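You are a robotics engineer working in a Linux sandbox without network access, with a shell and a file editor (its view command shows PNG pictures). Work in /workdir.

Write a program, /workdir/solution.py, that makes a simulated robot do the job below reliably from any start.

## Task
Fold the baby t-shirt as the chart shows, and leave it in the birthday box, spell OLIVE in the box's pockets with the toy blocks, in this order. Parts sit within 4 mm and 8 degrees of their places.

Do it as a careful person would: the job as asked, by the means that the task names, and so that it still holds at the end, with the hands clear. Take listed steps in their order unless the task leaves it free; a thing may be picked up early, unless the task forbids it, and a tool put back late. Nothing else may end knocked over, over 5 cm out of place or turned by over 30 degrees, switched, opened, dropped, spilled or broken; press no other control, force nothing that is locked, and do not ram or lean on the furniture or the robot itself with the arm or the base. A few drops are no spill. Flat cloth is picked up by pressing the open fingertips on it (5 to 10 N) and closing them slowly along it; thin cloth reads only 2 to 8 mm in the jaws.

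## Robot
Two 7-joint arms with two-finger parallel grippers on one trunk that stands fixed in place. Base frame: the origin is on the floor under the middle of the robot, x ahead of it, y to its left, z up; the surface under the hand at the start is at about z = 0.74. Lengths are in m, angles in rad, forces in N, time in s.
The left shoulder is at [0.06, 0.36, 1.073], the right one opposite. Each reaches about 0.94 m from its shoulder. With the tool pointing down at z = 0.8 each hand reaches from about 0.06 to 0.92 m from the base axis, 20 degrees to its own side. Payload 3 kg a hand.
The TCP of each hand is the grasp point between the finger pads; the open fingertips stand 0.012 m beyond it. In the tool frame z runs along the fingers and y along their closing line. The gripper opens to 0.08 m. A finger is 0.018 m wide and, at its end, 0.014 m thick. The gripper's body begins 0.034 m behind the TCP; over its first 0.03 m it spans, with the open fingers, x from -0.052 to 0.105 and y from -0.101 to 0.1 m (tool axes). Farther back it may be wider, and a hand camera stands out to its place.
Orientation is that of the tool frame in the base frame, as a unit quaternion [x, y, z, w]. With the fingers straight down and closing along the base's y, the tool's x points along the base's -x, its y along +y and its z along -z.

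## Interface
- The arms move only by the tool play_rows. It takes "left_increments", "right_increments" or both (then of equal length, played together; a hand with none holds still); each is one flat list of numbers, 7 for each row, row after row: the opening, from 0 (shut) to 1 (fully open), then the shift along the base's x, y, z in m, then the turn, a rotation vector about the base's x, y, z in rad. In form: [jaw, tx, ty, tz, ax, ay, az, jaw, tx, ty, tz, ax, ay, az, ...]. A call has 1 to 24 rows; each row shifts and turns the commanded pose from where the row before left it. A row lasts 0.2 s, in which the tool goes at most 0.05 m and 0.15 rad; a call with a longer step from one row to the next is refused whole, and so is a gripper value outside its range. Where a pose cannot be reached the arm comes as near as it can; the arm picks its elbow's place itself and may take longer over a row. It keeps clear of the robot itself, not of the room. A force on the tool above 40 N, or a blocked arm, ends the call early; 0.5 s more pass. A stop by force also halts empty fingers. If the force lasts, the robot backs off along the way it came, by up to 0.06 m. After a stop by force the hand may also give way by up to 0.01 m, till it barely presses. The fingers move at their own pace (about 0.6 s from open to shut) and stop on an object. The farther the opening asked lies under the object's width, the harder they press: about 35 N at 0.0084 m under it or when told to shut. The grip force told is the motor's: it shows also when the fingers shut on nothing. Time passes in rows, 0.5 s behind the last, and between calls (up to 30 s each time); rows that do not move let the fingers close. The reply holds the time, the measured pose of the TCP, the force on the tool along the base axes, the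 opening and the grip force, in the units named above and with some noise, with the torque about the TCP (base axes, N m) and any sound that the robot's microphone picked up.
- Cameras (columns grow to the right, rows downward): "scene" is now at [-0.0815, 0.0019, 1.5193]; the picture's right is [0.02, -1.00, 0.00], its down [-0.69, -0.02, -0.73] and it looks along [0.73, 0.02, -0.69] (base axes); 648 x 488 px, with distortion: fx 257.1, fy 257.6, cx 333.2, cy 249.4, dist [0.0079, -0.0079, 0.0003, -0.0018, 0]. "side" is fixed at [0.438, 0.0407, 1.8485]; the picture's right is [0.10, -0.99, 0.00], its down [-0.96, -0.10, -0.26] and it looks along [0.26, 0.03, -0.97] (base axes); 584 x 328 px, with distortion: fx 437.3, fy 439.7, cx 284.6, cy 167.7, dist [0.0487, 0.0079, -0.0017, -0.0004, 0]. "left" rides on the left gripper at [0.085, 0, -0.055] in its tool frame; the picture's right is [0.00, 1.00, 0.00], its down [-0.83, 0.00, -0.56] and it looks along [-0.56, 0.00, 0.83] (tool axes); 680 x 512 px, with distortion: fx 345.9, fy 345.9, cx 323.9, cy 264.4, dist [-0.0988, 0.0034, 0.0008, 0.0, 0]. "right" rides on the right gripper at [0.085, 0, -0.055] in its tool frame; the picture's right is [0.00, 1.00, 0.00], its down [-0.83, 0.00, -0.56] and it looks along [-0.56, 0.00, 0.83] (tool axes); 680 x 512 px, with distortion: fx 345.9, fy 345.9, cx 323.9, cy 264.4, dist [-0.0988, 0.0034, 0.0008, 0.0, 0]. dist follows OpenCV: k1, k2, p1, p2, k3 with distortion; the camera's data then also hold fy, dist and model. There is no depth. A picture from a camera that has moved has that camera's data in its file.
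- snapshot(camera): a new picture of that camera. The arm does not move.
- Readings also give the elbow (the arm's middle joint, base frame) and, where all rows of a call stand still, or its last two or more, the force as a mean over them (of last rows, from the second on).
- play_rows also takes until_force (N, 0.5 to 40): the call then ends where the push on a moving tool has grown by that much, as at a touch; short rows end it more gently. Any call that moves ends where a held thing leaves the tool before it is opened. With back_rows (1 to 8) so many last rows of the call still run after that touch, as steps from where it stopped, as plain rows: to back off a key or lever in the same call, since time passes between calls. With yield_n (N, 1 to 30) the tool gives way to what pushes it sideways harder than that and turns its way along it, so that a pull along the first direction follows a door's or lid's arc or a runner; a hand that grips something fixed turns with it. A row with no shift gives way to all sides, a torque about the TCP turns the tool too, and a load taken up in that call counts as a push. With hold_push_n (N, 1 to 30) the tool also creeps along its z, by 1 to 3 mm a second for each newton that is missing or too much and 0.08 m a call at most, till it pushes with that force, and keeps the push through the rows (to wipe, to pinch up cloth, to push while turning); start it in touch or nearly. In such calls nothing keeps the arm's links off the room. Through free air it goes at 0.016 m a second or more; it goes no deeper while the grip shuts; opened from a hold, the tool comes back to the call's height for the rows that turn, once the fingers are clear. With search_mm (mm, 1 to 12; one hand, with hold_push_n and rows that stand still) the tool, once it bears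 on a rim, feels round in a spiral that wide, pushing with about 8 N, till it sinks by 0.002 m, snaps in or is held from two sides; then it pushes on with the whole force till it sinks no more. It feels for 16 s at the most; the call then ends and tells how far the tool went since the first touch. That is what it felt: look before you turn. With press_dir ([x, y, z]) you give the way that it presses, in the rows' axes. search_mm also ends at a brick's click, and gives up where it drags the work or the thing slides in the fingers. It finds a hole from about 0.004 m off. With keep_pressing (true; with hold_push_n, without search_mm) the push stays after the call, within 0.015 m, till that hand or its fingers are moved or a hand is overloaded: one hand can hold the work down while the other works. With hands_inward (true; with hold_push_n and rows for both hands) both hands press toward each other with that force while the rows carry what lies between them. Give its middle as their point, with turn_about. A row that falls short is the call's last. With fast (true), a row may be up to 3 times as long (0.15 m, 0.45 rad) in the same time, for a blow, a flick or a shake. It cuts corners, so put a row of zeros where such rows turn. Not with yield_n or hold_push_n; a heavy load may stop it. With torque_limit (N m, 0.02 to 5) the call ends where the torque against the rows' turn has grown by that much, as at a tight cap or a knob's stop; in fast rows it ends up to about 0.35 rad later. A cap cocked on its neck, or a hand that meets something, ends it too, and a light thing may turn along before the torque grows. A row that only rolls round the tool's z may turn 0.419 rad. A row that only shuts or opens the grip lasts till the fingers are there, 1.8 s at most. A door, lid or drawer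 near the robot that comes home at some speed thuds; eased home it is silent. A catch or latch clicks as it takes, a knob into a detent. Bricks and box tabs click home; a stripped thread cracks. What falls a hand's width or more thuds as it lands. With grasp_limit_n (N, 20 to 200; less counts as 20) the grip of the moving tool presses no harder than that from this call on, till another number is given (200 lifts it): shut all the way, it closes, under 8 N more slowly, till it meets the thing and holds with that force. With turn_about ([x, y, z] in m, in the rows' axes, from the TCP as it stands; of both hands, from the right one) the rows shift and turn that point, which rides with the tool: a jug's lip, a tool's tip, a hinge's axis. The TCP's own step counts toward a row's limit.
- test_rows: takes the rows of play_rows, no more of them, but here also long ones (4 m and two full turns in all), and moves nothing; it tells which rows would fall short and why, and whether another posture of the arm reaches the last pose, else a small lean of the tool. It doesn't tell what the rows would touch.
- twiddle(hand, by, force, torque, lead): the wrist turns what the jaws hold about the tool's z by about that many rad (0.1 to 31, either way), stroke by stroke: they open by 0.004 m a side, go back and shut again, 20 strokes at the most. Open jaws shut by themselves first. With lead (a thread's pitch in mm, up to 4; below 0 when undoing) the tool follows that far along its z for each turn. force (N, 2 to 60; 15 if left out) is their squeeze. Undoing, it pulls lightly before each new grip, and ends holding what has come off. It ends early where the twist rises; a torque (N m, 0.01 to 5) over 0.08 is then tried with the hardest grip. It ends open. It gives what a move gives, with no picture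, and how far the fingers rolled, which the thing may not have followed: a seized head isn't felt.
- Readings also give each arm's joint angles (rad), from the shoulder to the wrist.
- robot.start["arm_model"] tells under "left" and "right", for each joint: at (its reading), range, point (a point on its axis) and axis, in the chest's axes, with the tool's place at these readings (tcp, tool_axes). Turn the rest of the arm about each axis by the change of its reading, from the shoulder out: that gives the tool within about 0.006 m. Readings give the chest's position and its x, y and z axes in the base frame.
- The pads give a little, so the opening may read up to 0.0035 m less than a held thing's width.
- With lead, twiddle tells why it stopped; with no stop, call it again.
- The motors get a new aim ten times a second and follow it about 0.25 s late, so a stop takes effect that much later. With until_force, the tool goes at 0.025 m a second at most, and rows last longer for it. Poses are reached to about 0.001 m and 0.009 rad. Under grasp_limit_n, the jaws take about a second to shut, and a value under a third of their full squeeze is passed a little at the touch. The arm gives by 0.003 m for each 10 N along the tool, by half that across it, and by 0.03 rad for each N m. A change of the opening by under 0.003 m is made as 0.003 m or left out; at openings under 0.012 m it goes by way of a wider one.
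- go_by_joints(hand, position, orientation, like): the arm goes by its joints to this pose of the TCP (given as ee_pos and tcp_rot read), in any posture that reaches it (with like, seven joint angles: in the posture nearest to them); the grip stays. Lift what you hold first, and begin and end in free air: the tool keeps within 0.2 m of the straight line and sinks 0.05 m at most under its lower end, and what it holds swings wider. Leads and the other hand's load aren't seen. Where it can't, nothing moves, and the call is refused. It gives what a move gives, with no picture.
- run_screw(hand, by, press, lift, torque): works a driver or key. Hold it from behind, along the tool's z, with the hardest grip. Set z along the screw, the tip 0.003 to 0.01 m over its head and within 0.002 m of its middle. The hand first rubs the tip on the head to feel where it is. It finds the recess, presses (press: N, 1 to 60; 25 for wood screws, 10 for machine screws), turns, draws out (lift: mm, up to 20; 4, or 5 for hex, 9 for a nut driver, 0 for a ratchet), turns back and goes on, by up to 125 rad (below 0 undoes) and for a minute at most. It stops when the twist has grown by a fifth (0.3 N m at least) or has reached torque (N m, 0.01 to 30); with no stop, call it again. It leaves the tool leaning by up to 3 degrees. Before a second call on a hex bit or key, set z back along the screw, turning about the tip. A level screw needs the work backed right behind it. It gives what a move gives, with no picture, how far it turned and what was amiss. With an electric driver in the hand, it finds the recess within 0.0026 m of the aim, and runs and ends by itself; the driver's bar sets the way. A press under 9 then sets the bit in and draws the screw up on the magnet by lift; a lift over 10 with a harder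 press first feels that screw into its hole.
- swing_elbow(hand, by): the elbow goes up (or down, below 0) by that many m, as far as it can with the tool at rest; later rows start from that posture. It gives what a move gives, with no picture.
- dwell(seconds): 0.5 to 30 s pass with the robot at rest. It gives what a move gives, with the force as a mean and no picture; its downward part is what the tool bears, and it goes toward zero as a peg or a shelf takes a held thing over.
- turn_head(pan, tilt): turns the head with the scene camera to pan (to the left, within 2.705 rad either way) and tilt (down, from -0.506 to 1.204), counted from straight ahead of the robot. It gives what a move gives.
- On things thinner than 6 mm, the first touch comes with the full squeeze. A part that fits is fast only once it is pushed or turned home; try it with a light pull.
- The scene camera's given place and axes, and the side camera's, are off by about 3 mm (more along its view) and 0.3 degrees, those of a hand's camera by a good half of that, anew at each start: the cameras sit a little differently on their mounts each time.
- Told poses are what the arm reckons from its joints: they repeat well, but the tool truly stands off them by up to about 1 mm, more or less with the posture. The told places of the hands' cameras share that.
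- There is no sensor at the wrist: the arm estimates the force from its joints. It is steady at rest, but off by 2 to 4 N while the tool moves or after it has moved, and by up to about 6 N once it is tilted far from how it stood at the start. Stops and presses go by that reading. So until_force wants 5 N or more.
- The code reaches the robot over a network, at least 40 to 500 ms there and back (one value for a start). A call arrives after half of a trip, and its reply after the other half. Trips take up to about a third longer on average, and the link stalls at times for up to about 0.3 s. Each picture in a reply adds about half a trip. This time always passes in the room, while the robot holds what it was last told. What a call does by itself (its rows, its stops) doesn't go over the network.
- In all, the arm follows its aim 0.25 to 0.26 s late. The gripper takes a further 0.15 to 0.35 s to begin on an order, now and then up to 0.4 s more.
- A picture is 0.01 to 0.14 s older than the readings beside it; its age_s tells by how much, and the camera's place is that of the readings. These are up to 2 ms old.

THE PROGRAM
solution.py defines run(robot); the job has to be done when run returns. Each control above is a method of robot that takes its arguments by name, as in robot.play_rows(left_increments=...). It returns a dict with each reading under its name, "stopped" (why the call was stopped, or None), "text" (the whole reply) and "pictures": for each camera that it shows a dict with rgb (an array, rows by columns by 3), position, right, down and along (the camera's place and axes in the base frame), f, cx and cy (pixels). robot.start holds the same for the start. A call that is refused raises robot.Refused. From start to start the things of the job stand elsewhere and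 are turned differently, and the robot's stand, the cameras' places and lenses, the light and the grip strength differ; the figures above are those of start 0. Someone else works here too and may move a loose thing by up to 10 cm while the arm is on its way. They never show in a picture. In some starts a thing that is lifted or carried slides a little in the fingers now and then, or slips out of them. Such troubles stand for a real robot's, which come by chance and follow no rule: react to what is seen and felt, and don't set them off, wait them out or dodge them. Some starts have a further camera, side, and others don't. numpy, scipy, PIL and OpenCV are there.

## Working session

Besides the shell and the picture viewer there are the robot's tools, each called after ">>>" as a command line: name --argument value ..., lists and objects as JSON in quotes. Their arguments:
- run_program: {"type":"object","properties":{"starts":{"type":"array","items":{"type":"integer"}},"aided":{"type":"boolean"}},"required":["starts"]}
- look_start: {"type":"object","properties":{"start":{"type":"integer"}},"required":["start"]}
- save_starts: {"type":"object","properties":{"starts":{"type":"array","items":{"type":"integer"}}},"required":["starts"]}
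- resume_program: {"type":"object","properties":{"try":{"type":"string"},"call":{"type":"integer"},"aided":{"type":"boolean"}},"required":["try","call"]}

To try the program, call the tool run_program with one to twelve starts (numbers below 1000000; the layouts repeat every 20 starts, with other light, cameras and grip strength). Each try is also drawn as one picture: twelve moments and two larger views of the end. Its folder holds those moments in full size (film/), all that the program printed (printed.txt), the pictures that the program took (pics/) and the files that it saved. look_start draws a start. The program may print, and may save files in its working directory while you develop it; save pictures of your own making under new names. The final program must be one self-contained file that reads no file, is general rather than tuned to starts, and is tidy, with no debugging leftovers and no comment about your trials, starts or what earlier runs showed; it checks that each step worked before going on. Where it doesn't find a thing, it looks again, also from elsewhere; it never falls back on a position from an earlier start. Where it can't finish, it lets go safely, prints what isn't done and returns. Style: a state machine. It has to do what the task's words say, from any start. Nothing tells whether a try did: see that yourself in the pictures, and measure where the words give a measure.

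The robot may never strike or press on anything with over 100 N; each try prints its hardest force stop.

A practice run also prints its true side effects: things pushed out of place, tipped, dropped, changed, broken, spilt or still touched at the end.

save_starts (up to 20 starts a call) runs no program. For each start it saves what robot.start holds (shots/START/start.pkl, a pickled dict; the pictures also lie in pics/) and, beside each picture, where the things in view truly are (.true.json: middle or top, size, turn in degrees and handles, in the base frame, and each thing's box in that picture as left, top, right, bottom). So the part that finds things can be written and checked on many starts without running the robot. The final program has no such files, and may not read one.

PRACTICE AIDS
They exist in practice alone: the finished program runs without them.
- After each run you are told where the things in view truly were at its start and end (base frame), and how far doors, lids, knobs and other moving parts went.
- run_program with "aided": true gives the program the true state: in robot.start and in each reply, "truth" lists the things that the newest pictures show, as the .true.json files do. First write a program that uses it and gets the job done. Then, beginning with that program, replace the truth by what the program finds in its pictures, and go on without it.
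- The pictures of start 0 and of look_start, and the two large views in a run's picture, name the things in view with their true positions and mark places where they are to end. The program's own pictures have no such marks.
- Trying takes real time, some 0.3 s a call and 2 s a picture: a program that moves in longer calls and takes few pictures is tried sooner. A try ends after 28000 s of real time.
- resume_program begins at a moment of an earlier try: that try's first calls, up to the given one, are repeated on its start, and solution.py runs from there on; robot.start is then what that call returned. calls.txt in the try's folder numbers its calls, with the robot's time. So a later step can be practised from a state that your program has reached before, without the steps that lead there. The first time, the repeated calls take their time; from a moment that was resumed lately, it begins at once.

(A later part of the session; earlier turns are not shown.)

```bash
cd /workdir; cat wrap_shirt.py; echo ------; cat exp022.py; echo ------; cat exp017.py; echo -----; cat mk.sh; echo ----; cat fake4.py; ls
```

```text
# ---- experiment wrapper
import time, traceback, builtins
_log=open('log.txt','w')
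np.set_printoptions(precision=4,suppress=True,linewidth=200)
def print(*a):
    _log.write(' '.join(f'{x:.4f}' if isinstance(x,float) else str(x) for x in a)+'\n'); _log.flush()
IDS= {0: [0.6577, -0.0452, 1.0077], 1: [0.6605, -0.153, 1.0781], 2: [0.5659, -0.1448, 1.0394], 3: [0.5265, -0.13, 1.0866], 4: [0.5378, -0.1067, 1.015], 5: [0.6299, -0.1142, 1.0629], 6: [0.6469, -0.1997, 1.0478], 7: [0.5886, -0.1674, 1.0523], 8: [0.6442, -0.1307, 1.0904], 9: [0.5019, -0.229, 1.0721], 10: [0.4821, -0.0498, 1.0445], 11: [0.6222, -0.1398, 1.0833], 12: [0.6463, -0.1083, 1.0255], 13: [0.5315, -0.1118, 1.0808], 14: [0.6714, -0.1139, 1.0905], 15: [0.48, -0.0727, 1.0371], 16: [0.6711, -0.1308, 1.0329], 17: [0.4089, -0.039, 1.0803], 18: [0.5803, -0.1012, 1.0886], 19: [0.5134, -0.0854, 0.9853]}
SHIRT_LOG=True
def sid(robot):
    p=np.array(robot.start['right_ee_pos'])
    return min(IDS,key=lambda k:np.linalg.norm(p-IDS[k]))
class Spy:
    def __init__(s,robot): s.r=robot; s.start=robot.start; s.Refused=robot.Refused; s.truth=None; s.last=robot.start; s.n=0
    def __getattr__(s,n):
        def f(**k):
            r=getattr(s.r,n)(**k); s.n+=1
            try:
                if 'left_ee_pos' in r: s.last=r
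                if r.get('stopped') and 'as much as was asked' not in r['stopped']: print('    STOP',s.n,r['stopped'][:110])
                if r.get('truth'):
                    s.truth=r['truth']
                    if n=='snapshot' and k['camera']!='scene':
                        for t in r['truth']:
                            if 'block' in t['name'] and np.linalg.norm(np.array(t['centre'][:2])-s.last[k['camera']+'_ee_pos'][:2])<0.04: print('      tb',t['name'][:3],t['centre'],t['yaw']+90,t['tilt'])
                            if 'birth' in t['name'] and 'centre' in t and k['camera']=='right': print('      tbox',t.get('centre'),t.get('yaw'))
                            if 'shirt' in t['name'] and SHIRT_LOG: print('      truth',{k:t[k] for k in ('top_z','own_corners','lies_open','neck') if k in t})
            except Exception as e: print('spy',repr(e))
            return r
        return f
------
# heap grip: (dx,dy,yaw,opening); respread: (style, apart,d,e,out)
A=(0.27,0.07,0.06,0.32); B=(0.27,0.05,0.04,0.32); C=(0.285,0.07,0.06,0.32); D=(0.28,0.05,0.04,0.32); E_=(0.255,0.07,0.06,0.32); F=(0.27,0.04,0.06,0.32); G=(0.27,0.07,0.035,0.32)
V={0:((0.002,0.007,90,0.22),[('x',A),('x',B),('x',C),('x',D),('x',E_)]),
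   1:((0.002,0.007,45,0.25),[('d',A),('d',B),('d',C),('d',D),('d',E_)]),
   2:((0.006,0.017,90,0.3),[('y',A),('y',B),('y',C),('y',D),('y',E_)]),
   3:((0.000,0.008,20,0.25),[('h',A),('h',B),('h',C),('h',D),('h',E_)]),
   4:((0.006,0.012,60,0.25),[('s',A),('s',F),('s',G),('s',D),('s',C)]),
   5:((-0.006,0.010,90,0.25),[('d',B),('d',F),('x',G),('x',F),('x',C)]),
   6:((0.006,0.017,90,0.3),[('d',A),('d',G),('h',G),('h',F),('h',A)]),
   8:((0.000,0.005,90,0.2),[('y',B),('y',F),('y',G),('s',A),('s',B)]),
   10:((0.006,0.017,90,0.3),[('s',A),('s',A),('s',A),('h',B),('h',A)]),
   11:((0.006,0.017,90,0.3),[('h',A),('h',A),('x',D),('x',B),('x',A)]),
   12:((-0.012,0.014,130,0.25),[('x',C),('x',C),('x',B),('d',C),('d',A)]),
   9:((0.004,0.008,70,0.22),[('d',A),('d',D),('x',B),('h',C),('h',B)])}
def lay_out(self,sleeve,hem,yaw,opening,yaw2,apart,d,e,out):
    poses={"left":pose(sleeve,ON_CLOTH,-90,(0,10)),"right":pose(hem,ON_CLOTH,yaw,-(10 if abs(sleeve[1]-hem[1])<0.2 else 0)*heading(yaw))}
    self.come_down(poses,0.3 if 0 else opening)
    self.arms.play({'left':[[0.3]+[0]*6,[0]*7],'right':[[opening]+[0]*6,[0]*7]},hold_push_n=4)
    weak=[h for h in poses if self.arms.grip(h)<12]
    if weak: self.arms.play({h:[[0,0,0,0.003,0,0,0],[self.arms.width(h)/FULL_OPENING+0.08]+[0]*6,[0]*7] for h in weak})
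    print("    pinch",{h:(self.arms.pose(h),self.arms.width(h),self.arms.grip(h)) for h in poses})
    if any(self.arms.width(h)<0.0008 for h in poses): raise Trouble("a pinch missed the cloth")
    edge,(sx,sy,_)=self.room.edge,SHOULDER["left"]
    out=min(out,sx+np.sqrt(0.8**2-(sy-self.lane-apart/2)**2)-edge)
    ways={"left":[(0.04,1.06+d),(-0.07,1.03+d),(-0.07,0.8+d),(d-0.05,0.785),(out-0.025,0.775),(out,0.762)],
          "right":[(0.04,1.06),(-0.07,1.03),(-0.07,0.8),(-0.05,0.785),(out-e-0.025,0.775),(out-e,0.762)]}
    Y={'left':-90,'right':yaw2}
    paths={h:[pose((edge+x,self.lane+apart/2*SIDE[h]),z,Y[h]) for x,z in ways[h]] for h in HANDS}
    lifted={"left":pose((edge+0.14,sleeve[1]+0.013),0.9,-90),"right":pose((edge+0.14,min(hem[1],sleeve[1]-0.22)),0.9,yaw2)}
    self.arms.move({h:[lifted[h]]+paths[h][:2] for h in HANDS})
    self.arms.move({h:paths[h][2:] for h in HANDS},exact=False)
    self.release(HANDS)
    self.middle,self.axis=np.array([edge+0.15,self.lane]),96.0
def run(robot):
    k=sid(robot); t0=time.time(); print('exp',k,V[k])
    try:
        arms=Arms(Spy(robot)); room=Room(arms); job=FoldShirt(arms,room)
        (dx,dy,yaw,op),R=V[k]
        for n in range(3):
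            outline=job.look(0.748); room.edge=table_edge(job.picture,job.middle[1]) or room.edge
            print('round heap',V[k][0],room.edge)
            try:
                lay_out(job,extreme(outline,(-1,1))+(0.003,-0.011),extreme(outline,(0.3,-1))+(dx,dy+0.004*n),yaw,op,max(yaw,60) if yaw<100 else 100,0.28,0.07,0.06,0.28); break
            except Trouble as t: print(t); arms.let_go()
        for style,par in R:
            frame,points,share=job.look_flat()
            print('round',style,par)
            tip=extreme(points,(-1,0.7*FAR))
            hem,yaw,op={'x':(tip+(0.008,0.006),90,0.3),'s':(tip+(0.005,0.002),90,0.2),'d':(extreme(points,(-1,FAR))+(0.004,0.004),45,0.25),
                        'y':(extreme(points,(-1,0.5*FAR))+(0.006,0.008),0,0.25),'h':(tip+(0.008,0.016),90,0.3)}[style]
            try: lay_out(job,*frame.world([extreme(points,(0.5,FAR))+(-0.012,0.007),hem]),yaw,op,yaw,*par)
            except Trouble as t: print(t); arms.let_go()
        job.look_flat()
    except Exception: print(traceback.format_exc())
    print('real',time.time()-t0)
------
IDS.update({29:[0.5908, -0.3212, 1.0407],49:[0.5285, -0.2181, 1.0253]})
V={0:dict(),1:dict(RESPREAD=(0.26,0.08,0.075,0.3)),2:dict(RESPREAD=(0.28,0.07,0.06,0.3),SLEEVE_SHIFT=0.0),3:dict(SLEEVE_SHIFT=0.024),
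   4:dict(RESPREAD=(0.27,0.07,0.06,0.32),FAR_LINES=(0.076,0.075)),5:dict(RESPREAD=(0.265,0.07,0.07,0.32),SLEEVE_SHIFT=0.02),6:dict(RESPREAD=(0.27,0.08,0.08,0.3),FAR_LINES=(0.074,0.075)),
   8:dict(SLEEVE_SHIFT=0.0,FOLD_INSET=0.002),10:dict(RESPREAD=(0.26,0.07,0.06,0.3),END_LEAN=25),
   9:dict(),29:dict(FOLD_INSET=0.0,FOLD_OPENING=0.25),49:dict(FOLD_INSET=0.01,FOLD_OPENING=0.3,END_LEAN=30)}
_run=run
def run(robot):
    k=sid(robot); t0=time.time()
    print('exp',k,V[k])
    for n,v in V[k].items(): setattr(FoldShirt,n,v)
    _run(Spy(robot))
    print('real',time.time()-t0)
-----
#!/bin/bash
# mk.sh extra files...
cd /workdir
python3 - "$@" <<'P'
import glob,sys
parts=[open(f).read().strip('\n') for f in sorted(glob.glob('src/*.py'))]
open('vis.py','w').write('\n\n\n'.join(parts)+'\n')
open('solution.py','w').write('\n\n\n'.join(parts+[open(f).read().strip('\n') for f in sys.argv[1:]])+'\n')
P
----
"""dry run of the whole job with scripted sight"""
import sys,pickle,json,glob,numpy as np,o
from scipy.spatial.transform import Rotation as Rot
import solution as S
VERB=len(sys.argv)>2
class Fake:
    class Refused(Exception): pass
    def __init__(s,k):
        global W
        W=s; s.start=pickle.load(open(f'shots/{k}/start.pkl','rb')); s.st=dict(s.start); s.st['stopped']=None; s.st['text']=''
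        f=glob.glob(f'/workdir/shots/{k}/pics/*scene*.true.json'); t=json.load(open(f[0])); t=t if isinstance(t,list) else t.get('things',t)
        C=dict(zip(('red','orange','green','blue','purple'),'OLIVE'))
        s.B={C[x['name'].split()[0]]:[np.array(x['centre']),Rot.from_euler('z',x['yaw']+90,degrees=True)] for x in t if 'block' in x['name']}
        s.held={}; s.box=S.Frame((0.841,-0.3-0.2*(k%20==9)),0); s.n=0
    def play_rows(s,left_increments=None,right_increments=None,**kw):
        for h,rows in (('left',left_increments),('right',right_increments)):
            if not rows: continue
            rows=np.array(rows).reshape(-1,7); assert len(rows)<=24
            p=np.array(s.st[h+'_ee_pos']); q=Rot.from_quat(s.st[h+'_tcp_rot'])
            for r in rows:
                assert 0<=r[0]<=1 and np.linalg.norm(r[1:4])<=0.05 and np.linalg.norm(r[4:])<=0.15,(h,r)
                if r[0]==0 and h not in s.held:
                    for L,(c,R) in s.B.items():
                        if np.linalg.norm(c-p)<0.025: s.held[h]=(L,q.inv().apply(c-p),q.inv()*R)
                if r[0]>0.4 and h in s.held:
                    L=s.held.pop(h)[0]; c,R=s.B[L]; M=R.as_matrix(); i=np.argmax(np.abs(M[2])); up=M[:,i]*np.sign(M[2,i]); ax=np.cross(up,[0,0,1])
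                    s.B[L]=[np.array([*c[:2],0.778 if S.over_box(s.box,c[:2]) else 0.756]),Rot.from_rotvec(S.unit(ax)*np.arcsin(np.linalg.norm(ax)))*R]
                p=p+r[1:4]; q=Rot.from_rotvec(r[4:])*q
                if h in s.held: L,d,R=s.held[h]; s.B[L]=[p+q.apply(d),q*R]
            s.st[h+'_ee_pos']=p.round(4).tolist(); s.st[h+'_tcp_rot']=q.as_quat().tolist(); s.st[h+'_width']=0.031 if h in s.held else max(0.003,r[0]*0.08); s.st[h+'_grip_force']=30 if r[0]==0 else 0
        s.st["time_s"]+=0.5+0.2*len(left_increments or right_increments)/7
        a=S.Arms.__new__(S.Arms); a.reading=s.st
        for h in S.HANDS:
            if S.wrist_twist(h,a.pose(h),a.pose(h)[3])>150: S.print('TWIST',h,a.pose(h))
        if VERB: S.print('         ',f"{s.st['time_s']:.1f}",a.pose('left').round(3),a.pose('right').round(3),kw or '')
        return dict(s.st)
    def dwell(s,seconds): return dict(s.st)
    def snapshot(s,camera): return {'pictures':{camera:o.load('runs/002_start0/pics/007_left.png') if camera=='left' and s.n==0 else dict(o.load('runs/013_start5/pics/085_right.png'),position=np.array(s.st[camera+'_ee_pos']))}}
def block(L):
    c,R=W.B[L]; M=R.as_matrix(); up=M[2,2]>0.9; a=M[:,0] if abs(M[2,0])<0.5 else M[:,1]
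    return S.Block(L,S.Frame(c[:2],S.angle_of(a)),S.ON_TABLE if c[2]<0.76 else S.IN_POCKET,up,0.9)
S.mount_error=lambda p:np.zeros(3)
S.find_blocks=lambda pic,L,near,half,box: [block(L)] if (np.abs(W.B[L][0][:2]-near)<half).all() else []
S.find_box=lambda *a:W.box
S.fit_pockets=lambda *a:(W.box,0.3)
S.match_top=lambda pic,g,top,L,slack:block(L)
S.refine_top=lambda pic,b:b
S.shows_letter=lambda pic,b,out: W.B[b.letter][1].apply([0,0,1])[:2]@S.heading(out)>0.9
def poly(fr,c): c=np.array(c,float); return fr.world(S.along_polygon(np.vstack([c,c[:1]]),0.001))
H=S.SHIRT_HALF; real=S.shirt_outline; init=S.FoldShirt.__init__
def ini(self,*a):
    init(self,*a); W.job=self
S.FoldShirt.__init__=ini
def outline(pic,near,z,*a):
    if a: return real(pic,near,z,*a)
    j=W.job; v=j.visits; l=j.lane; W.n+=1
    if not v['spread']: return real(pic,(0.77,0.1),0.748)+(0,l-0.045)
    if not v['draw_in']:
        far=H*[1,-1]
        if v['spread']<2: far=far.copy(); far[-2,1]=-0.09
        return poly(S.Frame((0.62,l+0.18),100),np.vstack([H,far[::-1]]))
    if not v['turn_strip']:
        fr=S.Frame((0.62,l+0.18),100) if v['draw_in']==1 else S.Frame((0.728,l+0.18),92)
        return poly(fr,np.vstack([H,[[-0.34,-0.073],[-0.022,-0.075],[0,-0.042]]]))
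    if not v['turn_packet']: return poly(S.Frame(j.middle,j.axis),[[0.17,0.042],[0.148,0.075],[-0.17,0.075],[-0.17,-0.075],[0.148,-0.075],[0.17,-0.042]])
    return poly(S.Frame(j.middle,j.axis*(not v['check'])),[[0.09,0.042],[0.07,0.075],[-0.09,0.075],[-0.09,-0.075],[0.07,-0.075],[0.09,-0.042]])
S.shirt_outline=outline
for k in eval(sys.argv[1]): S.run(Fake(k))
bl.py
e_shirt_013.py
e_shirt_016.py
exp009.py
exp010.py
exp013.py
exp014.py
exp016.py
exp017.py
exp022.py
expflip.py
fake.py
fake2.py
fake3.py
fake4.py
fake5.py
fin.py
fl.sh
lg.py
lib0.py
lib1.py
lib2.py
lib3.py
log.txt
m.py
mk.sh
o.py
pics
pk.py
runs
seq.py
seq9.py
shots
solution.py
sp.py
src
start0
summ.py
t1.py
t10.py
t2.py
t3.py
t4.py
t5.py
t6.py
t7.py
t8.py
t9.py
tb1.py
tb2.py
tb3.py
tb4.py
tb5.py
tb6.py
tb7.py
ts1.py
v
vis.py
wrap_shirt.py
```

```bash
cd /workdir; cat seq9.py; cat sp.py; cat o.py; cat fin.py; cat pk.py; cat lg.py; python3 sp.py 022
```

```text
import o,sys,cv2,numpy as np,re
run,sc=sys.argv[1],float(sys.argv[2]); S=sys.argv[3]; n=int(sys.argv[4]); a=int(sys.argv[5]) if len(sys.argv)>5 else 0
ims=[]
for d in o.runs(run):
    k=d.split('start')[-1]
    if S!='all' and k not in S.split(','): continue
    fs=[f for f in o.pics(d) if 'scene' not in f][a:a+n]; row=[]
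    for f in fs:
        c=o.load(f); y=-0.2*(int(k)%20==9)
        row.append(o.lab(o.ortho(c,x0=0.47,x1=0.92,y0=-0.2+y,y1=0.32+y,res=0.001/sc,z=0.744,grid=sc>0.7),k+' '+f.split('/')[-1][:3]))
    ims+=row+[np.zeros((5,5,3),np.uint8)]*(n-len(row))
o.mont(ims,n if n>1 else 4)
import o,re,sys,numpy as np
for d in o.runs(sys.argv[1]):
    L=open(d+'/log.txt').read().split('\n'); print('==',d.split('start')[-1])
    last=None; rd=''
    for i,l in enumerate(L):
        if 'draw_in' in l: break
        if l.startswith('round'): rd=l[6:].replace(' ','')
        if 'missed' in l or 'STOP' in l or 'Trace' in l: print('   ',l)
        if l.startswith('    pinch'):
            g=re.findall(r'array\(\[([^\]]*)\]\), ([0-9.]+)',l); P=[np.array([float(x) for x in a.split(',')]) for a,b in g]
            if len(P)==2: last=(P,[b for a,b in g],corn,rd)
        if 'own_corners' in l:
            t=eval(l.split('truth')[1]); corn=np.array(t['own_corners'])
            if last:
                P,w,c,r=last; f=L[i+1].split(']')[1].split() if 'flat' in L[i+1] else ['0','0']
                print('  %-34s g %.3f w %s'%(r,np.linalg.norm(P[0][:2]-P[1][:2]),w[1]),((P[1][:2]-c[0,:2])*1000).round(),'-> hem %.3f'%np.linalg.norm(corn[0,:2]-corn[1,:2]),'top',t['top_z'],'op',t['lies_open'],'z',corn[1,2],'ang %.0f sh %.2f'%(float(f[0]),float(f[1]))); last=None
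import cv2,numpy as np,sys,glob,os,json
def load(f):
    c=json.load(open(f[:-4]+'.json')); c={k:(np.array(v) if isinstance(v,list) else v) for k,v in c.items()}
    c['rgb']=cv2.imread(f)[:,:,::-1].copy(); return c
def project(c,P):
    d=P-c['position']; z=d@c['along']; z=np.maximum(z,1e-3); x=d@c['right']/z; y=d@c['down']/z
    k1,k2,p1,p2,k3=c['dist']; r2=np.minimum(x*x+y*y,2.5); g=1+k1*r2+k2*r2*r2
    return np.stack([c['cx']+c['f']*(x*g+2*p1*x*y+p2*(r2+2*x*x)),c['cy']+c['fy']*(y*g+p1*(r2+2*y*y)+2*p2*x*y)],-1)
def ortho(c,x0=0.48,x1=0.98,y0=-0.22,y1=0.3,res=0.001,z=0.744,grid=True):
    X,Y=np.meshgrid(np.arange(x1,x0,-res),np.arange(y1,y0,-res),indexing='ij')
    uv=project(c,np.stack([X,Y,np.full_like(X,z)],-1)).astype(np.float32)
    im=cv2.remap(c['rgb'][:,:,::-1],uv[...,0],uv[...,1],cv2.INTER_CUBIC)
    if grid:
        for x in np.arange(np.ceil(x0*20)/20,x1,0.05):
            for y in np.arange(np.ceil(y0*20)/20,y1,0.05):
                cv2.circle(im,(int(round((y1-y)/res)),int(round((x1-x)/res))),1,(0,0,255),-1)
        for x in np.arange(np.ceil(x0*10)/10,x1,0.1): cv2.putText(im,f'{x:.1f}',(0,int((x1-x)/res)+4),0,0.4,(0,0,255),1)
        for y in np.arange(np.ceil(y0*10)/10,y1,0.1): cv2.putText(im,f'{y:.1f}',(int((y1-y)/res)-10,im.shape[0]-4),0,0.4,(0,0,255),1)
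    return im
def mont(ims,cols,out='v/a.png',sc=1):
    H=max(i.shape[0] for i in ims);W=max(i.shape[1] for i in ims)
    o=np.zeros((H*((len(ims)+cols-1)//cols),W*cols,3),np.uint8)
    for k,i in enumerate(ims): o[k//cols*H:k//cols*H+i.shape[0],k%cols*W:k%cols*W+i.shape[1]]=i
    cv2.imwrite(out,cv2.resize(o,None,fx=sc,fy=sc,interpolation=cv2.INTER_AREA if sc<1 else cv2.INTER_CUBIC))
def lab(im,t):
    cv2.putText(im,t,(30,16),0,0.55,(0,0,0),3);cv2.putText(im,t,(30,16),0,0.55,(0,255,255),1);return im
def runs(n): return sorted(glob.glob(f'runs/{n}_*'),key=lambda d:int(''.join(ch for ch in d.split('start')[-1] if ch.isdigit()) or 0))
def pics(d,pat='*'): return [f for f in sorted(glob.glob(f'{d}/pics/{pat}.png')) if '/000_' not in f]
def view(f,mode):
    c=load(f)
    if mode=='o': im=ortho(c,**({'y0':-0.42,'y1':0.1} if f.split('/')[1].endswith('start9') else {}))
    else:
        im=c['rgb'][:,:,::-1].copy()
        if 'left' in f or 'right' in f: im=cv2.resize(cv2.rotate(im,cv2.ROTATE_180),(520,392),interpolation=cv2.INTER_AREA)
        elif 'scene' in f:
            u,v=project(c,np.array([0.68,0.04,0.92])).astype(int); w=int(c['f']*0.4)
            im=cv2.resize(im[max(v-w,0):v+w,max(u-w,0):u+w],(500,500),interpolation=cv2.INTER_CUBIC)
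    return lab(im,f.split('/')[1].split('_')[-1]+' '+os.path.basename(f)[:-4])
if __name__=='__main__':
    # o.py run cols scale spec...   spec = pattern:index:mode
    ims=[]
    for d in runs(sys.argv[1]) if not os.path.isdir(sys.argv[1]) else [sys.argv[1]]:
        for sp in sys.argv[4:]:
            pat,idx,mode=sp.split(':'); fs=pics(d,'*'+pat)
            if idx!='a':
                try: fs=[fs[int(idx)]]
                except IndexError: ims.append(np.zeros((10,10,3),np.uint8)); continue
            ims+=[view(f,mode) for f in fs]
    mont(ims,int(sys.argv[2]),sc=float(sys.argv[3]))
import o,sys,cv2,numpy as np
# fin.py run pattern index [res] : one ortho picture per start around the box
run,pat,idx=sys.argv[1],sys.argv[2],int(sys.argv[3]); res=float(sys.argv[4]) if len(sys.argv)>4 else 0.0007
ims=[]
for d in o.runs(run):
    k=d.split('start')[-1]; fs=o.pics(d,'*'+pat)
    if not fs: continue
    c=o.load(fs[idx]); y=-0.2 if int(k)%20==9 else 0
    ims.append(o.lab(o.ortho(c,x0=0.55,x1=0.89,y0=-0.45+y,y1=-0.15+y,res=res,z=0.758),k))
o.mont(ims,4)
import o,sys,cv2,numpy as np
d=o.runs(sys.argv[1])[0]; fs=o.pics(d); ims=[]
for f in fs[int(sys.argv[2]) if len(sys.argv)>2 else 0:]:
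    c=o.load(f)
    if f==fs[-1]: ims.append(o.ortho(c,x0=0.55,x1=0.85,y0=-0.45,y1=-0.15,res=0.0007,z=0.756))
    elif c['position'][2]>1.15 and c['along'][2]<-0.9: ims.append(o.ortho(c,x0=0.5,x1=0.8,y0=-0.13,y1=0.17,res=0.0007,z=0.756))
    else: ims.append(cv2.resize(cv2.rotate(c['rgb'][:,:,::-1].copy(),cv2.ROTATE_180),None,fx=0.83,fy=0.83)[:,70:500])
o.mont(ims,5)
import sys,re,o
# lg.py run starts regex
run,S,pat=sys.argv[1:4]
for d in o.runs(run):
    k=d.split('start')[-1]
    if S!='all' and k not in S.split(','): continue
    print('==',k)
    for l in open(d+'/log.txt'):
        if re.search(pat,l):
            l=l.replace('array','').replace('np.float64',''); l=re.sub(r'(\d\.\d{3})\d+',r'\1',l); l=re.sub(r'\s+',' ',l); print(' ',l[:230])
== 0
  heap(0.002,0.007,90,0.22)0.5200    g 0.164 w 0.0038 [-3. -5.] -> hem 0.204 top 0.762 op 0.87 z 0.749 ang 98 sh 0.82
  x(0.27,0.07,0.06,0.32)             g 0.264 w 0.0036 [ 9. -2.] -> hem 0.215 top 0.761 op 0.93 z 0.751 ang 100 sh 0.93
  x(0.27,0.05,0.04,0.32)             g 0.258 w 0.0022 [5. 8.] -> hem 0.244 top 0.756 op 0.94 z 0.751 ang 99 sh 0.97
  x(0.285,0.07,0.06,0.32)            g 0.259 w 0.0026 [-9. 12.] -> hem 0.245 top 0.755 op 0.93 z 0.75 ang 95 sh 0.80
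  x(0.28,0.05,0.04,0.32)             g 0.268 w 0.0022 [-11.  11.] -> hem 0.249 top 0.753 op 0.94 z 0.749 ang 99 sh 0.89
  x(0.255,0.07,0.06,0.32)            g 0.262 w 0.0022 [-3. 10.] -> hem 0.240 top 0.757 op 0.93 z 0.75 ang 94 sh 0.89
== 1
  heap(0.002,0.007,45,0.25)0.5200    g 0.168 w 0.0021 [-4. -5.] -> hem 0.202 top 0.766 op 0.85 z 0.748 ang 98 sh 0.80
  d(0.27,0.07,0.06,0.32)             g 0.261 w 0.0023 [14. -3.] -> hem 0.186 top 0.773 op 0.91 z 0.751 ang 98 sh 0.83
  d(0.27,0.05,0.04,0.32)             g 0.263 w 0.0027 [10.  3.] -> hem 0.187 top 0.771 op 0.92 z 0.753 ang 101 sh 0.86
  d(0.285,0.07,0.06,0.32)            g 0.263 w 0.0021 [12.  4.] -> hem 0.206 top 0.769 op 0.92 z 0.755 ang 94 sh 0.76
  d(0.28,0.05,0.04,0.32)             g 0.270 w 0.0021 [12.  4.] -> hem 0.208 top 0.769 op 0.93 z 0.755 ang 99 sh 0.90
  d(0.255,0.07,0.06,0.32)            g 0.267 w 0.0023 [6. 6.] -> hem 0.222 top 0.766 op 0.92 z 0.754 ang 95 sh 0.95
== 2
  heap(0.006,0.017,90,0.3)0.5220     g 0.158 w 0.0042 [0. 5.] -> hem 0.188 top 0.766 op 0.82 z 0.745 ang 95 sh 0.69
  y(0.27,0.07,0.06,0.32)             g 0.241 w 0.0018 [ 4. -5.] -> hem 0.197 top 0.772 op 0.92 z 0.752 ang 97 sh 0.86
    a pinch missed the cloth
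  y(0.27,0.05,0.04,0.32)             g 0.269 w 0.0024 [ 0. -1.] -> hem 0.192 top 0.772 op 0.93 z 0.752 ang 96 sh 0.89
    a pinch missed the cloth
  y(0.285,0.07,0.06,0.32)            g 0.254 w 0.0018 [6. 5.] -> hem 0.197 top 0.772 op 0.95 z 0.752 ang 96 sh 0.87
    a pinch missed the cloth
  y(0.28,0.05,0.04,0.32)             g 0.257 w 0.0018 [5. 3.] -> hem 0.199 top 0.772 op 0.95 z 0.752 ang 95 sh 0.87
    a pinch missed the cloth
  y(0.255,0.07,0.06,0.32)            g 0.257 w 0.0038 [1. 6.] -> hem 0.198 top 0.772 op 0.95 z 0.752 ang 95 sh 0.87
== 3
  heap(0.0,0.008,20,0.25)0.5180      g 0.164 w 0.0019 [-8. -4.] -> hem 0.190 top 0.766 op 0.87 z 0.751 ang 96 sh 0.81
  h(0.27,0.07,0.06,0.32)             g 0.261 w 0.0034 [ 6. -6.] -> hem 0.248 top 0.759 op 0.94 z 0.75 ang 97 sh 0.95
  h(0.27,0.05,0.04,0.32)             g 0.268 w 0.0023 [-26.   3.] -> hem 0.201 top 0.762 op 0.88 z 0.744 ang 101 sh 0.62
  h(0.285,0.07,0.06,0.32)            g 0.269 w 0.0023 [6. 1.] -> hem 0.196 top 0.76 op 0.87 z 0.744 ang 102 sh 0.62
  h(0.28,0.05,0.04,0.32)             g 0.268 w 0.0023 [5. 2.] -> hem 0.159 top 0.763 op 0.83 z 0.743 ang 110 sh 0.54
  h(0.255,0.07,0.06,0.32)            g 0.286 w 0.0019 [ 26. -15.] -> hem 0.119 top 0.764 op 0.78 z 0.742 ang 95 sh 0.43
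== 4
  heap(0.006,0.012,60,0.25)0.5260    g 0.163 w 0.002 [1. 0.] -> hem 0.169 top 0.775 op 0.79 z 0.742 ang 99 sh 0.51
    a pinch missed the cloth
  s(0.27,0.07,0.06,0.32)             g 0.269 w 0.0023 [24. -2.] -> hem 0.165 top 0.775 op 0.8 z 0.742 ang 97 sh 0.52
    a pinch missed the cloth
  s(0.27,0.04,0.06,0.32)             g 0.264 w 0.0016 [32.  1.] -> hem 0.169 top 0.775 op 0.8 z 0.742 ang 97 sh 0.55
    a pinch missed the cloth
  s(0.27,0.07,0.035,0.32)            g 0.265 w 0.0 [27. -0.] -> hem 0.170 top 0.775 op 0.8 z 0.742 ang 97 sh 0.54
  s(0.28,0.05,0.04,0.32)             g 0.260 w 0.002 [26.  2.] -> hem 0.217 top 0.768 op 0.9 z 0.742 ang 98 sh 0.80
  s(0.285,0.07,0.06,0.32)            g 0.264 w 0.0016 [19.  2.] -> hem 0.228 top 0.768 op 0.92 z 0.742 ang 93 sh 0.80
== 5
  heap(-0.006,0.01,90,0.25)0.5240    g 0.162 w 0.0031 [-11.  -2.] -> hem 0.179 top 0.764 op 0.83 z 0.746 ang 95 sh 0.72
  d(0.27,0.05,0.04,0.32)             g 0.231 w 0.0023 [25.  8.] -> hem 0.182 top 0.764 op 0.91 z 0.748 ang 104 sh 0.78
  d(0.27,0.04,0.06,0.32)             g 0.261 w 0.0026 [26.  6.] -> hem 0.178 top 0.762 op 0.9 z 0.743 ang 103 sh 0.85
  x(0.27,0.07,0.035,0.32)            g 0.260 w 0.0036 [22.  5.] -> hem 0.199 top 0.76 op 0.94 z 0.746 ang 106 sh 0.89
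        STOP 35 stopped in row 4 (left hand): the held thing left the tool; the commanded pose is now the measured one
  x(0.27,0.04,0.06,0.32)             g 0.271 w 0.0021 [16.  5.] -> hem 0.135 top 0.067 op 0.43 z 0.002 ang 0 sh 0.00
    Traceback (most recent call last):
== 6
  heap(0.006,0.017,90,0.3)0.5200     g 0.157 w 0.0034 [-1.  4.] -> hem 0.167 top 0.768 op 0.79 z 0.751 ang 93 sh 0.70
  d(0.27,0.07,0.06,0.32)             g 0.227 w 0.0018 [ 7. -5.] -> hem 0.159 top 0.764 op 0.89 z 0.751 ang 105 sh 0.74
  d(0.27,0.07,0.035,0.32)            g 0.254 w 0.0021 [39.  6.] -> hem 0.239 top 0.758 op 0.95 z 0.75 ang 107 sh 0.98
  h(0.27,0.07,0.035,0.32)            g 0.252 w 0.001 [-19.   2.] -> hem 0.251 top 0.76 op 0.95 z 0.747 ang 98 sh 0.97
  h(0.27,0.04,0.06,0.32)             g 0.263 w 0.0018 [-16.   4.] -> hem 0.217 top 0.771 op 0.89 z 0.747 ang 97 sh 0.73
  h(0.27,0.07,0.06,0.32)             g 0.274 w 0.0018 [ 0. -1.] -> hem 0.180 top 0.773 op 0.86 z 0.743 ang 96 sh 0.56
== 8
    a pinch missed the cloth
  heap(0.0,0.005,90,0.2)0.5220       g 0.168 w 0.0 [-6. -8.] -> hem 0.053 top 0.797 op 0.26 z 0.762 ang 0 sh 0.00
  heap(0.0,0.005,90,0.2)0.5220       g 0.162 w 0.0022 [-8. -3.] -> hem 0.194 top 0.768 op 0.84 z 0.742 ang 93 sh 0.76
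  y(0.27,0.05,0.04,0.32)             g 0.261 w 0.0019 [12.  4.] -> hem 0.253 top 0.756 op 0.94 z 0.748 ang 95 sh 0.98
  y(0.27,0.04,0.06,0.32)             g 0.262 w 0.0026 [-11.  -1.] -> hem 0.252 top 0.756 op 0.93 z 0.751 ang 94 sh 0.99
  y(0.27,0.07,0.035,0.32)            g 0.263 w 0.0022 [-10.   4.] -> hem 0.255 top 0.76 op 0.93 z 0.752 ang 101 sh 1.00
    a pinch missed the cloth
  s(0.27,0.07,0.06,0.32)             g 0.248 w 0.0 [-6.  4.] -> hem 0.252 top 0.754 op 0.93 z 0.752 ang 102 sh 1.00
    a pinch missed the cloth
  s(0.27,0.05,0.04,0.32)             g 0.251 w 0.0 [-5.  3.] -> hem 0.252 top 0.754 op 0.94 z 0.751 ang 103 sh 1.00
== 9
  heap(0.004,0.008,70,0.22)0.5240    g 0.163 w 0.0018 [-1. -5.] -> hem 0.163 top 0.762 op 0.81 z 0.749 ang 104 sh 0.65
  d(0.27,0.07,0.06,0.32)             g 0.263 w 0.0021 [39.  3.] -> hem 0.161 top 0.759 op 0.81 z 0.75 ang 102 sh 0.72
  d(0.28,0.05,0.04,0.32)             g 0.270 w 0.0021 [42. -8.] -> hem 0.144 top 0.775 op 0.83 z 0.748 ang 105 sh 0.70
  x(0.27,0.05,0.04,0.32)             g 0.269 w 0.0024 [24.  1.] -> hem 0.150 top 0.776 op 0.82 z 0.746 ang 104 sh 0.69
    a pinch missed the cloth
  h(0.285,0.07,0.06,0.32)            g 0.269 w 0.0 [22. -1.] -> hem 0.152 top 0.775 op 0.83 z 0.746 ang 104 sh 0.77
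  h(0.27,0.05,0.04,0.32)             g 0.268 w 0.0021 [19. -0.] -> hem 0.155 top 0.777 op 0.83 z 0.749 ang 106 sh 0.69
== 10
  heap(0.006,0.017,90,0.3)0.5200     g 0.158 w 0.0031 [1. 4.] -> hem 0.169 top 0.766 op 0.83 z 0.742 ang 98 sh 0.67
  s(0.27,0.07,0.06,0.32)             g 0.255 w 0.0019 [27.  2.] -> hem 0.166 top 0.775 op 0.9 z 0.751 ang 98 sh 0.70
        STOP 19 stopped in row 6 (left hand): the held thing left the tool; the commanded pose is now the measured one
  s(0.27,0.07,0.06,0.32)             g 0.264 w 0.0019 [17.  1.] -> hem 0.043 top 0.781 op 0.61 z 0.751 ang 93 sh 0.39
  s(0.27,0.07,0.06,0.32)             g 0.288 w 0.0016 [ 12. -14.] -> hem 0.193 top 0.77 op 0.85 z 0.752 ang 87 sh 0.57
  h(0.27,0.05,0.04,0.32)             g 0.273 w 0.0019 [6. 9.] -> hem 0.240 top 0.76 op 0.91 z 0.748 ang 85 sh 0.76
  h(0.27,0.07,0.06,0.32)             g 0.274 w 0.0022 [-7.  9.] -> hem 0.253 top 0.76 op 0.91 z 0.751 ang 76 sh 0.82
== 11
  heap(0.006,0.017,90,0.3)0.5240     g 0.158 w 0.0027 [4. 6.] -> hem 0.150 top 0.768 op 0.82 z 0.744 ang 99 sh 0.64
  h(0.27,0.07,0.06,0.32)             g 0.264 w 0.0043 [15. -3.] -> hem 0.220 top 0.76 op 0.93 z 0.752 ang 98 sh 0.96
  h(0.27,0.07,0.06,0.32)             g 0.262 w 0.0027 [-6.  3.] -> hem 0.256 top 0.755 op 0.94 z 0.751 ang 96 sh 1.00
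  x(0.28,0.05,0.04,0.32)             g 0.263 w 0.0019 [-8.  3.] -> hem 0.248 top 0.756 op 0.94 z 0.749 ang 97 sh 0.89
  x(0.27,0.05,0.04,0.32)             g 0.265 w 0.0019 [-1.  7.] -> hem 0.250 top 0.754 op 0.94 z 0.748 ang 97 sh 0.90
  x(0.27,0.07,0.06,0.32)             g 0.264 w 0.0019 [-2.  6.] -> hem 0.249 top 0.754 op 0.94 z 0.748 ang 93 sh 0.93
== 12
  heap(-0.012,0.014,130,0.25)0.5220  g 0.159 w 0.0023 [-18.   0.] -> hem 0.220 top 0.774 op 0.82 z 0.742 ang 94 sh 0.67
  x(0.285,0.07,0.06,0.32)            g 0.234 w 0.002 [9. 3.] -> hem 0.242 top 0.769 op 0.91 z 0.742 ang 93 sh 0.76
  x(0.285,0.07,0.06,0.32)            g 0.260 w 0.0023 [1. 8.] -> hem 0.243 top 0.759 op 0.94 z 0.75 ang 92 sh 0.85
    a pinch missed the cloth
  x(0.27,0.05,0.04,0.32)             g 0.247 w 0.0023 [1. 7.] -> hem 0.247 top 0.759 op 0.94 z 0.75 ang 91 sh 0.94
    a pinch missed the cloth
  d(0.285,0.07,0.06,0.32)            g 0.252 w 0.0 [-3.  6.] -> hem 0.247 top 0.759 op 0.95 z 0.75 ang 91 sh 0.95
    a pinch missed the cloth
  d(0.27,0.07,0.06,0.32)             g 0.256 w 0.0016 [-1.  7.] -> hem 0.242 top 0.759 op 0.97 z 0.75 ang 91 sh 0.96
```

```bash
cd /workdir; python3 seq9.py 022 0.6 0,11,6,1,12 6
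```

```text
(no output)
```

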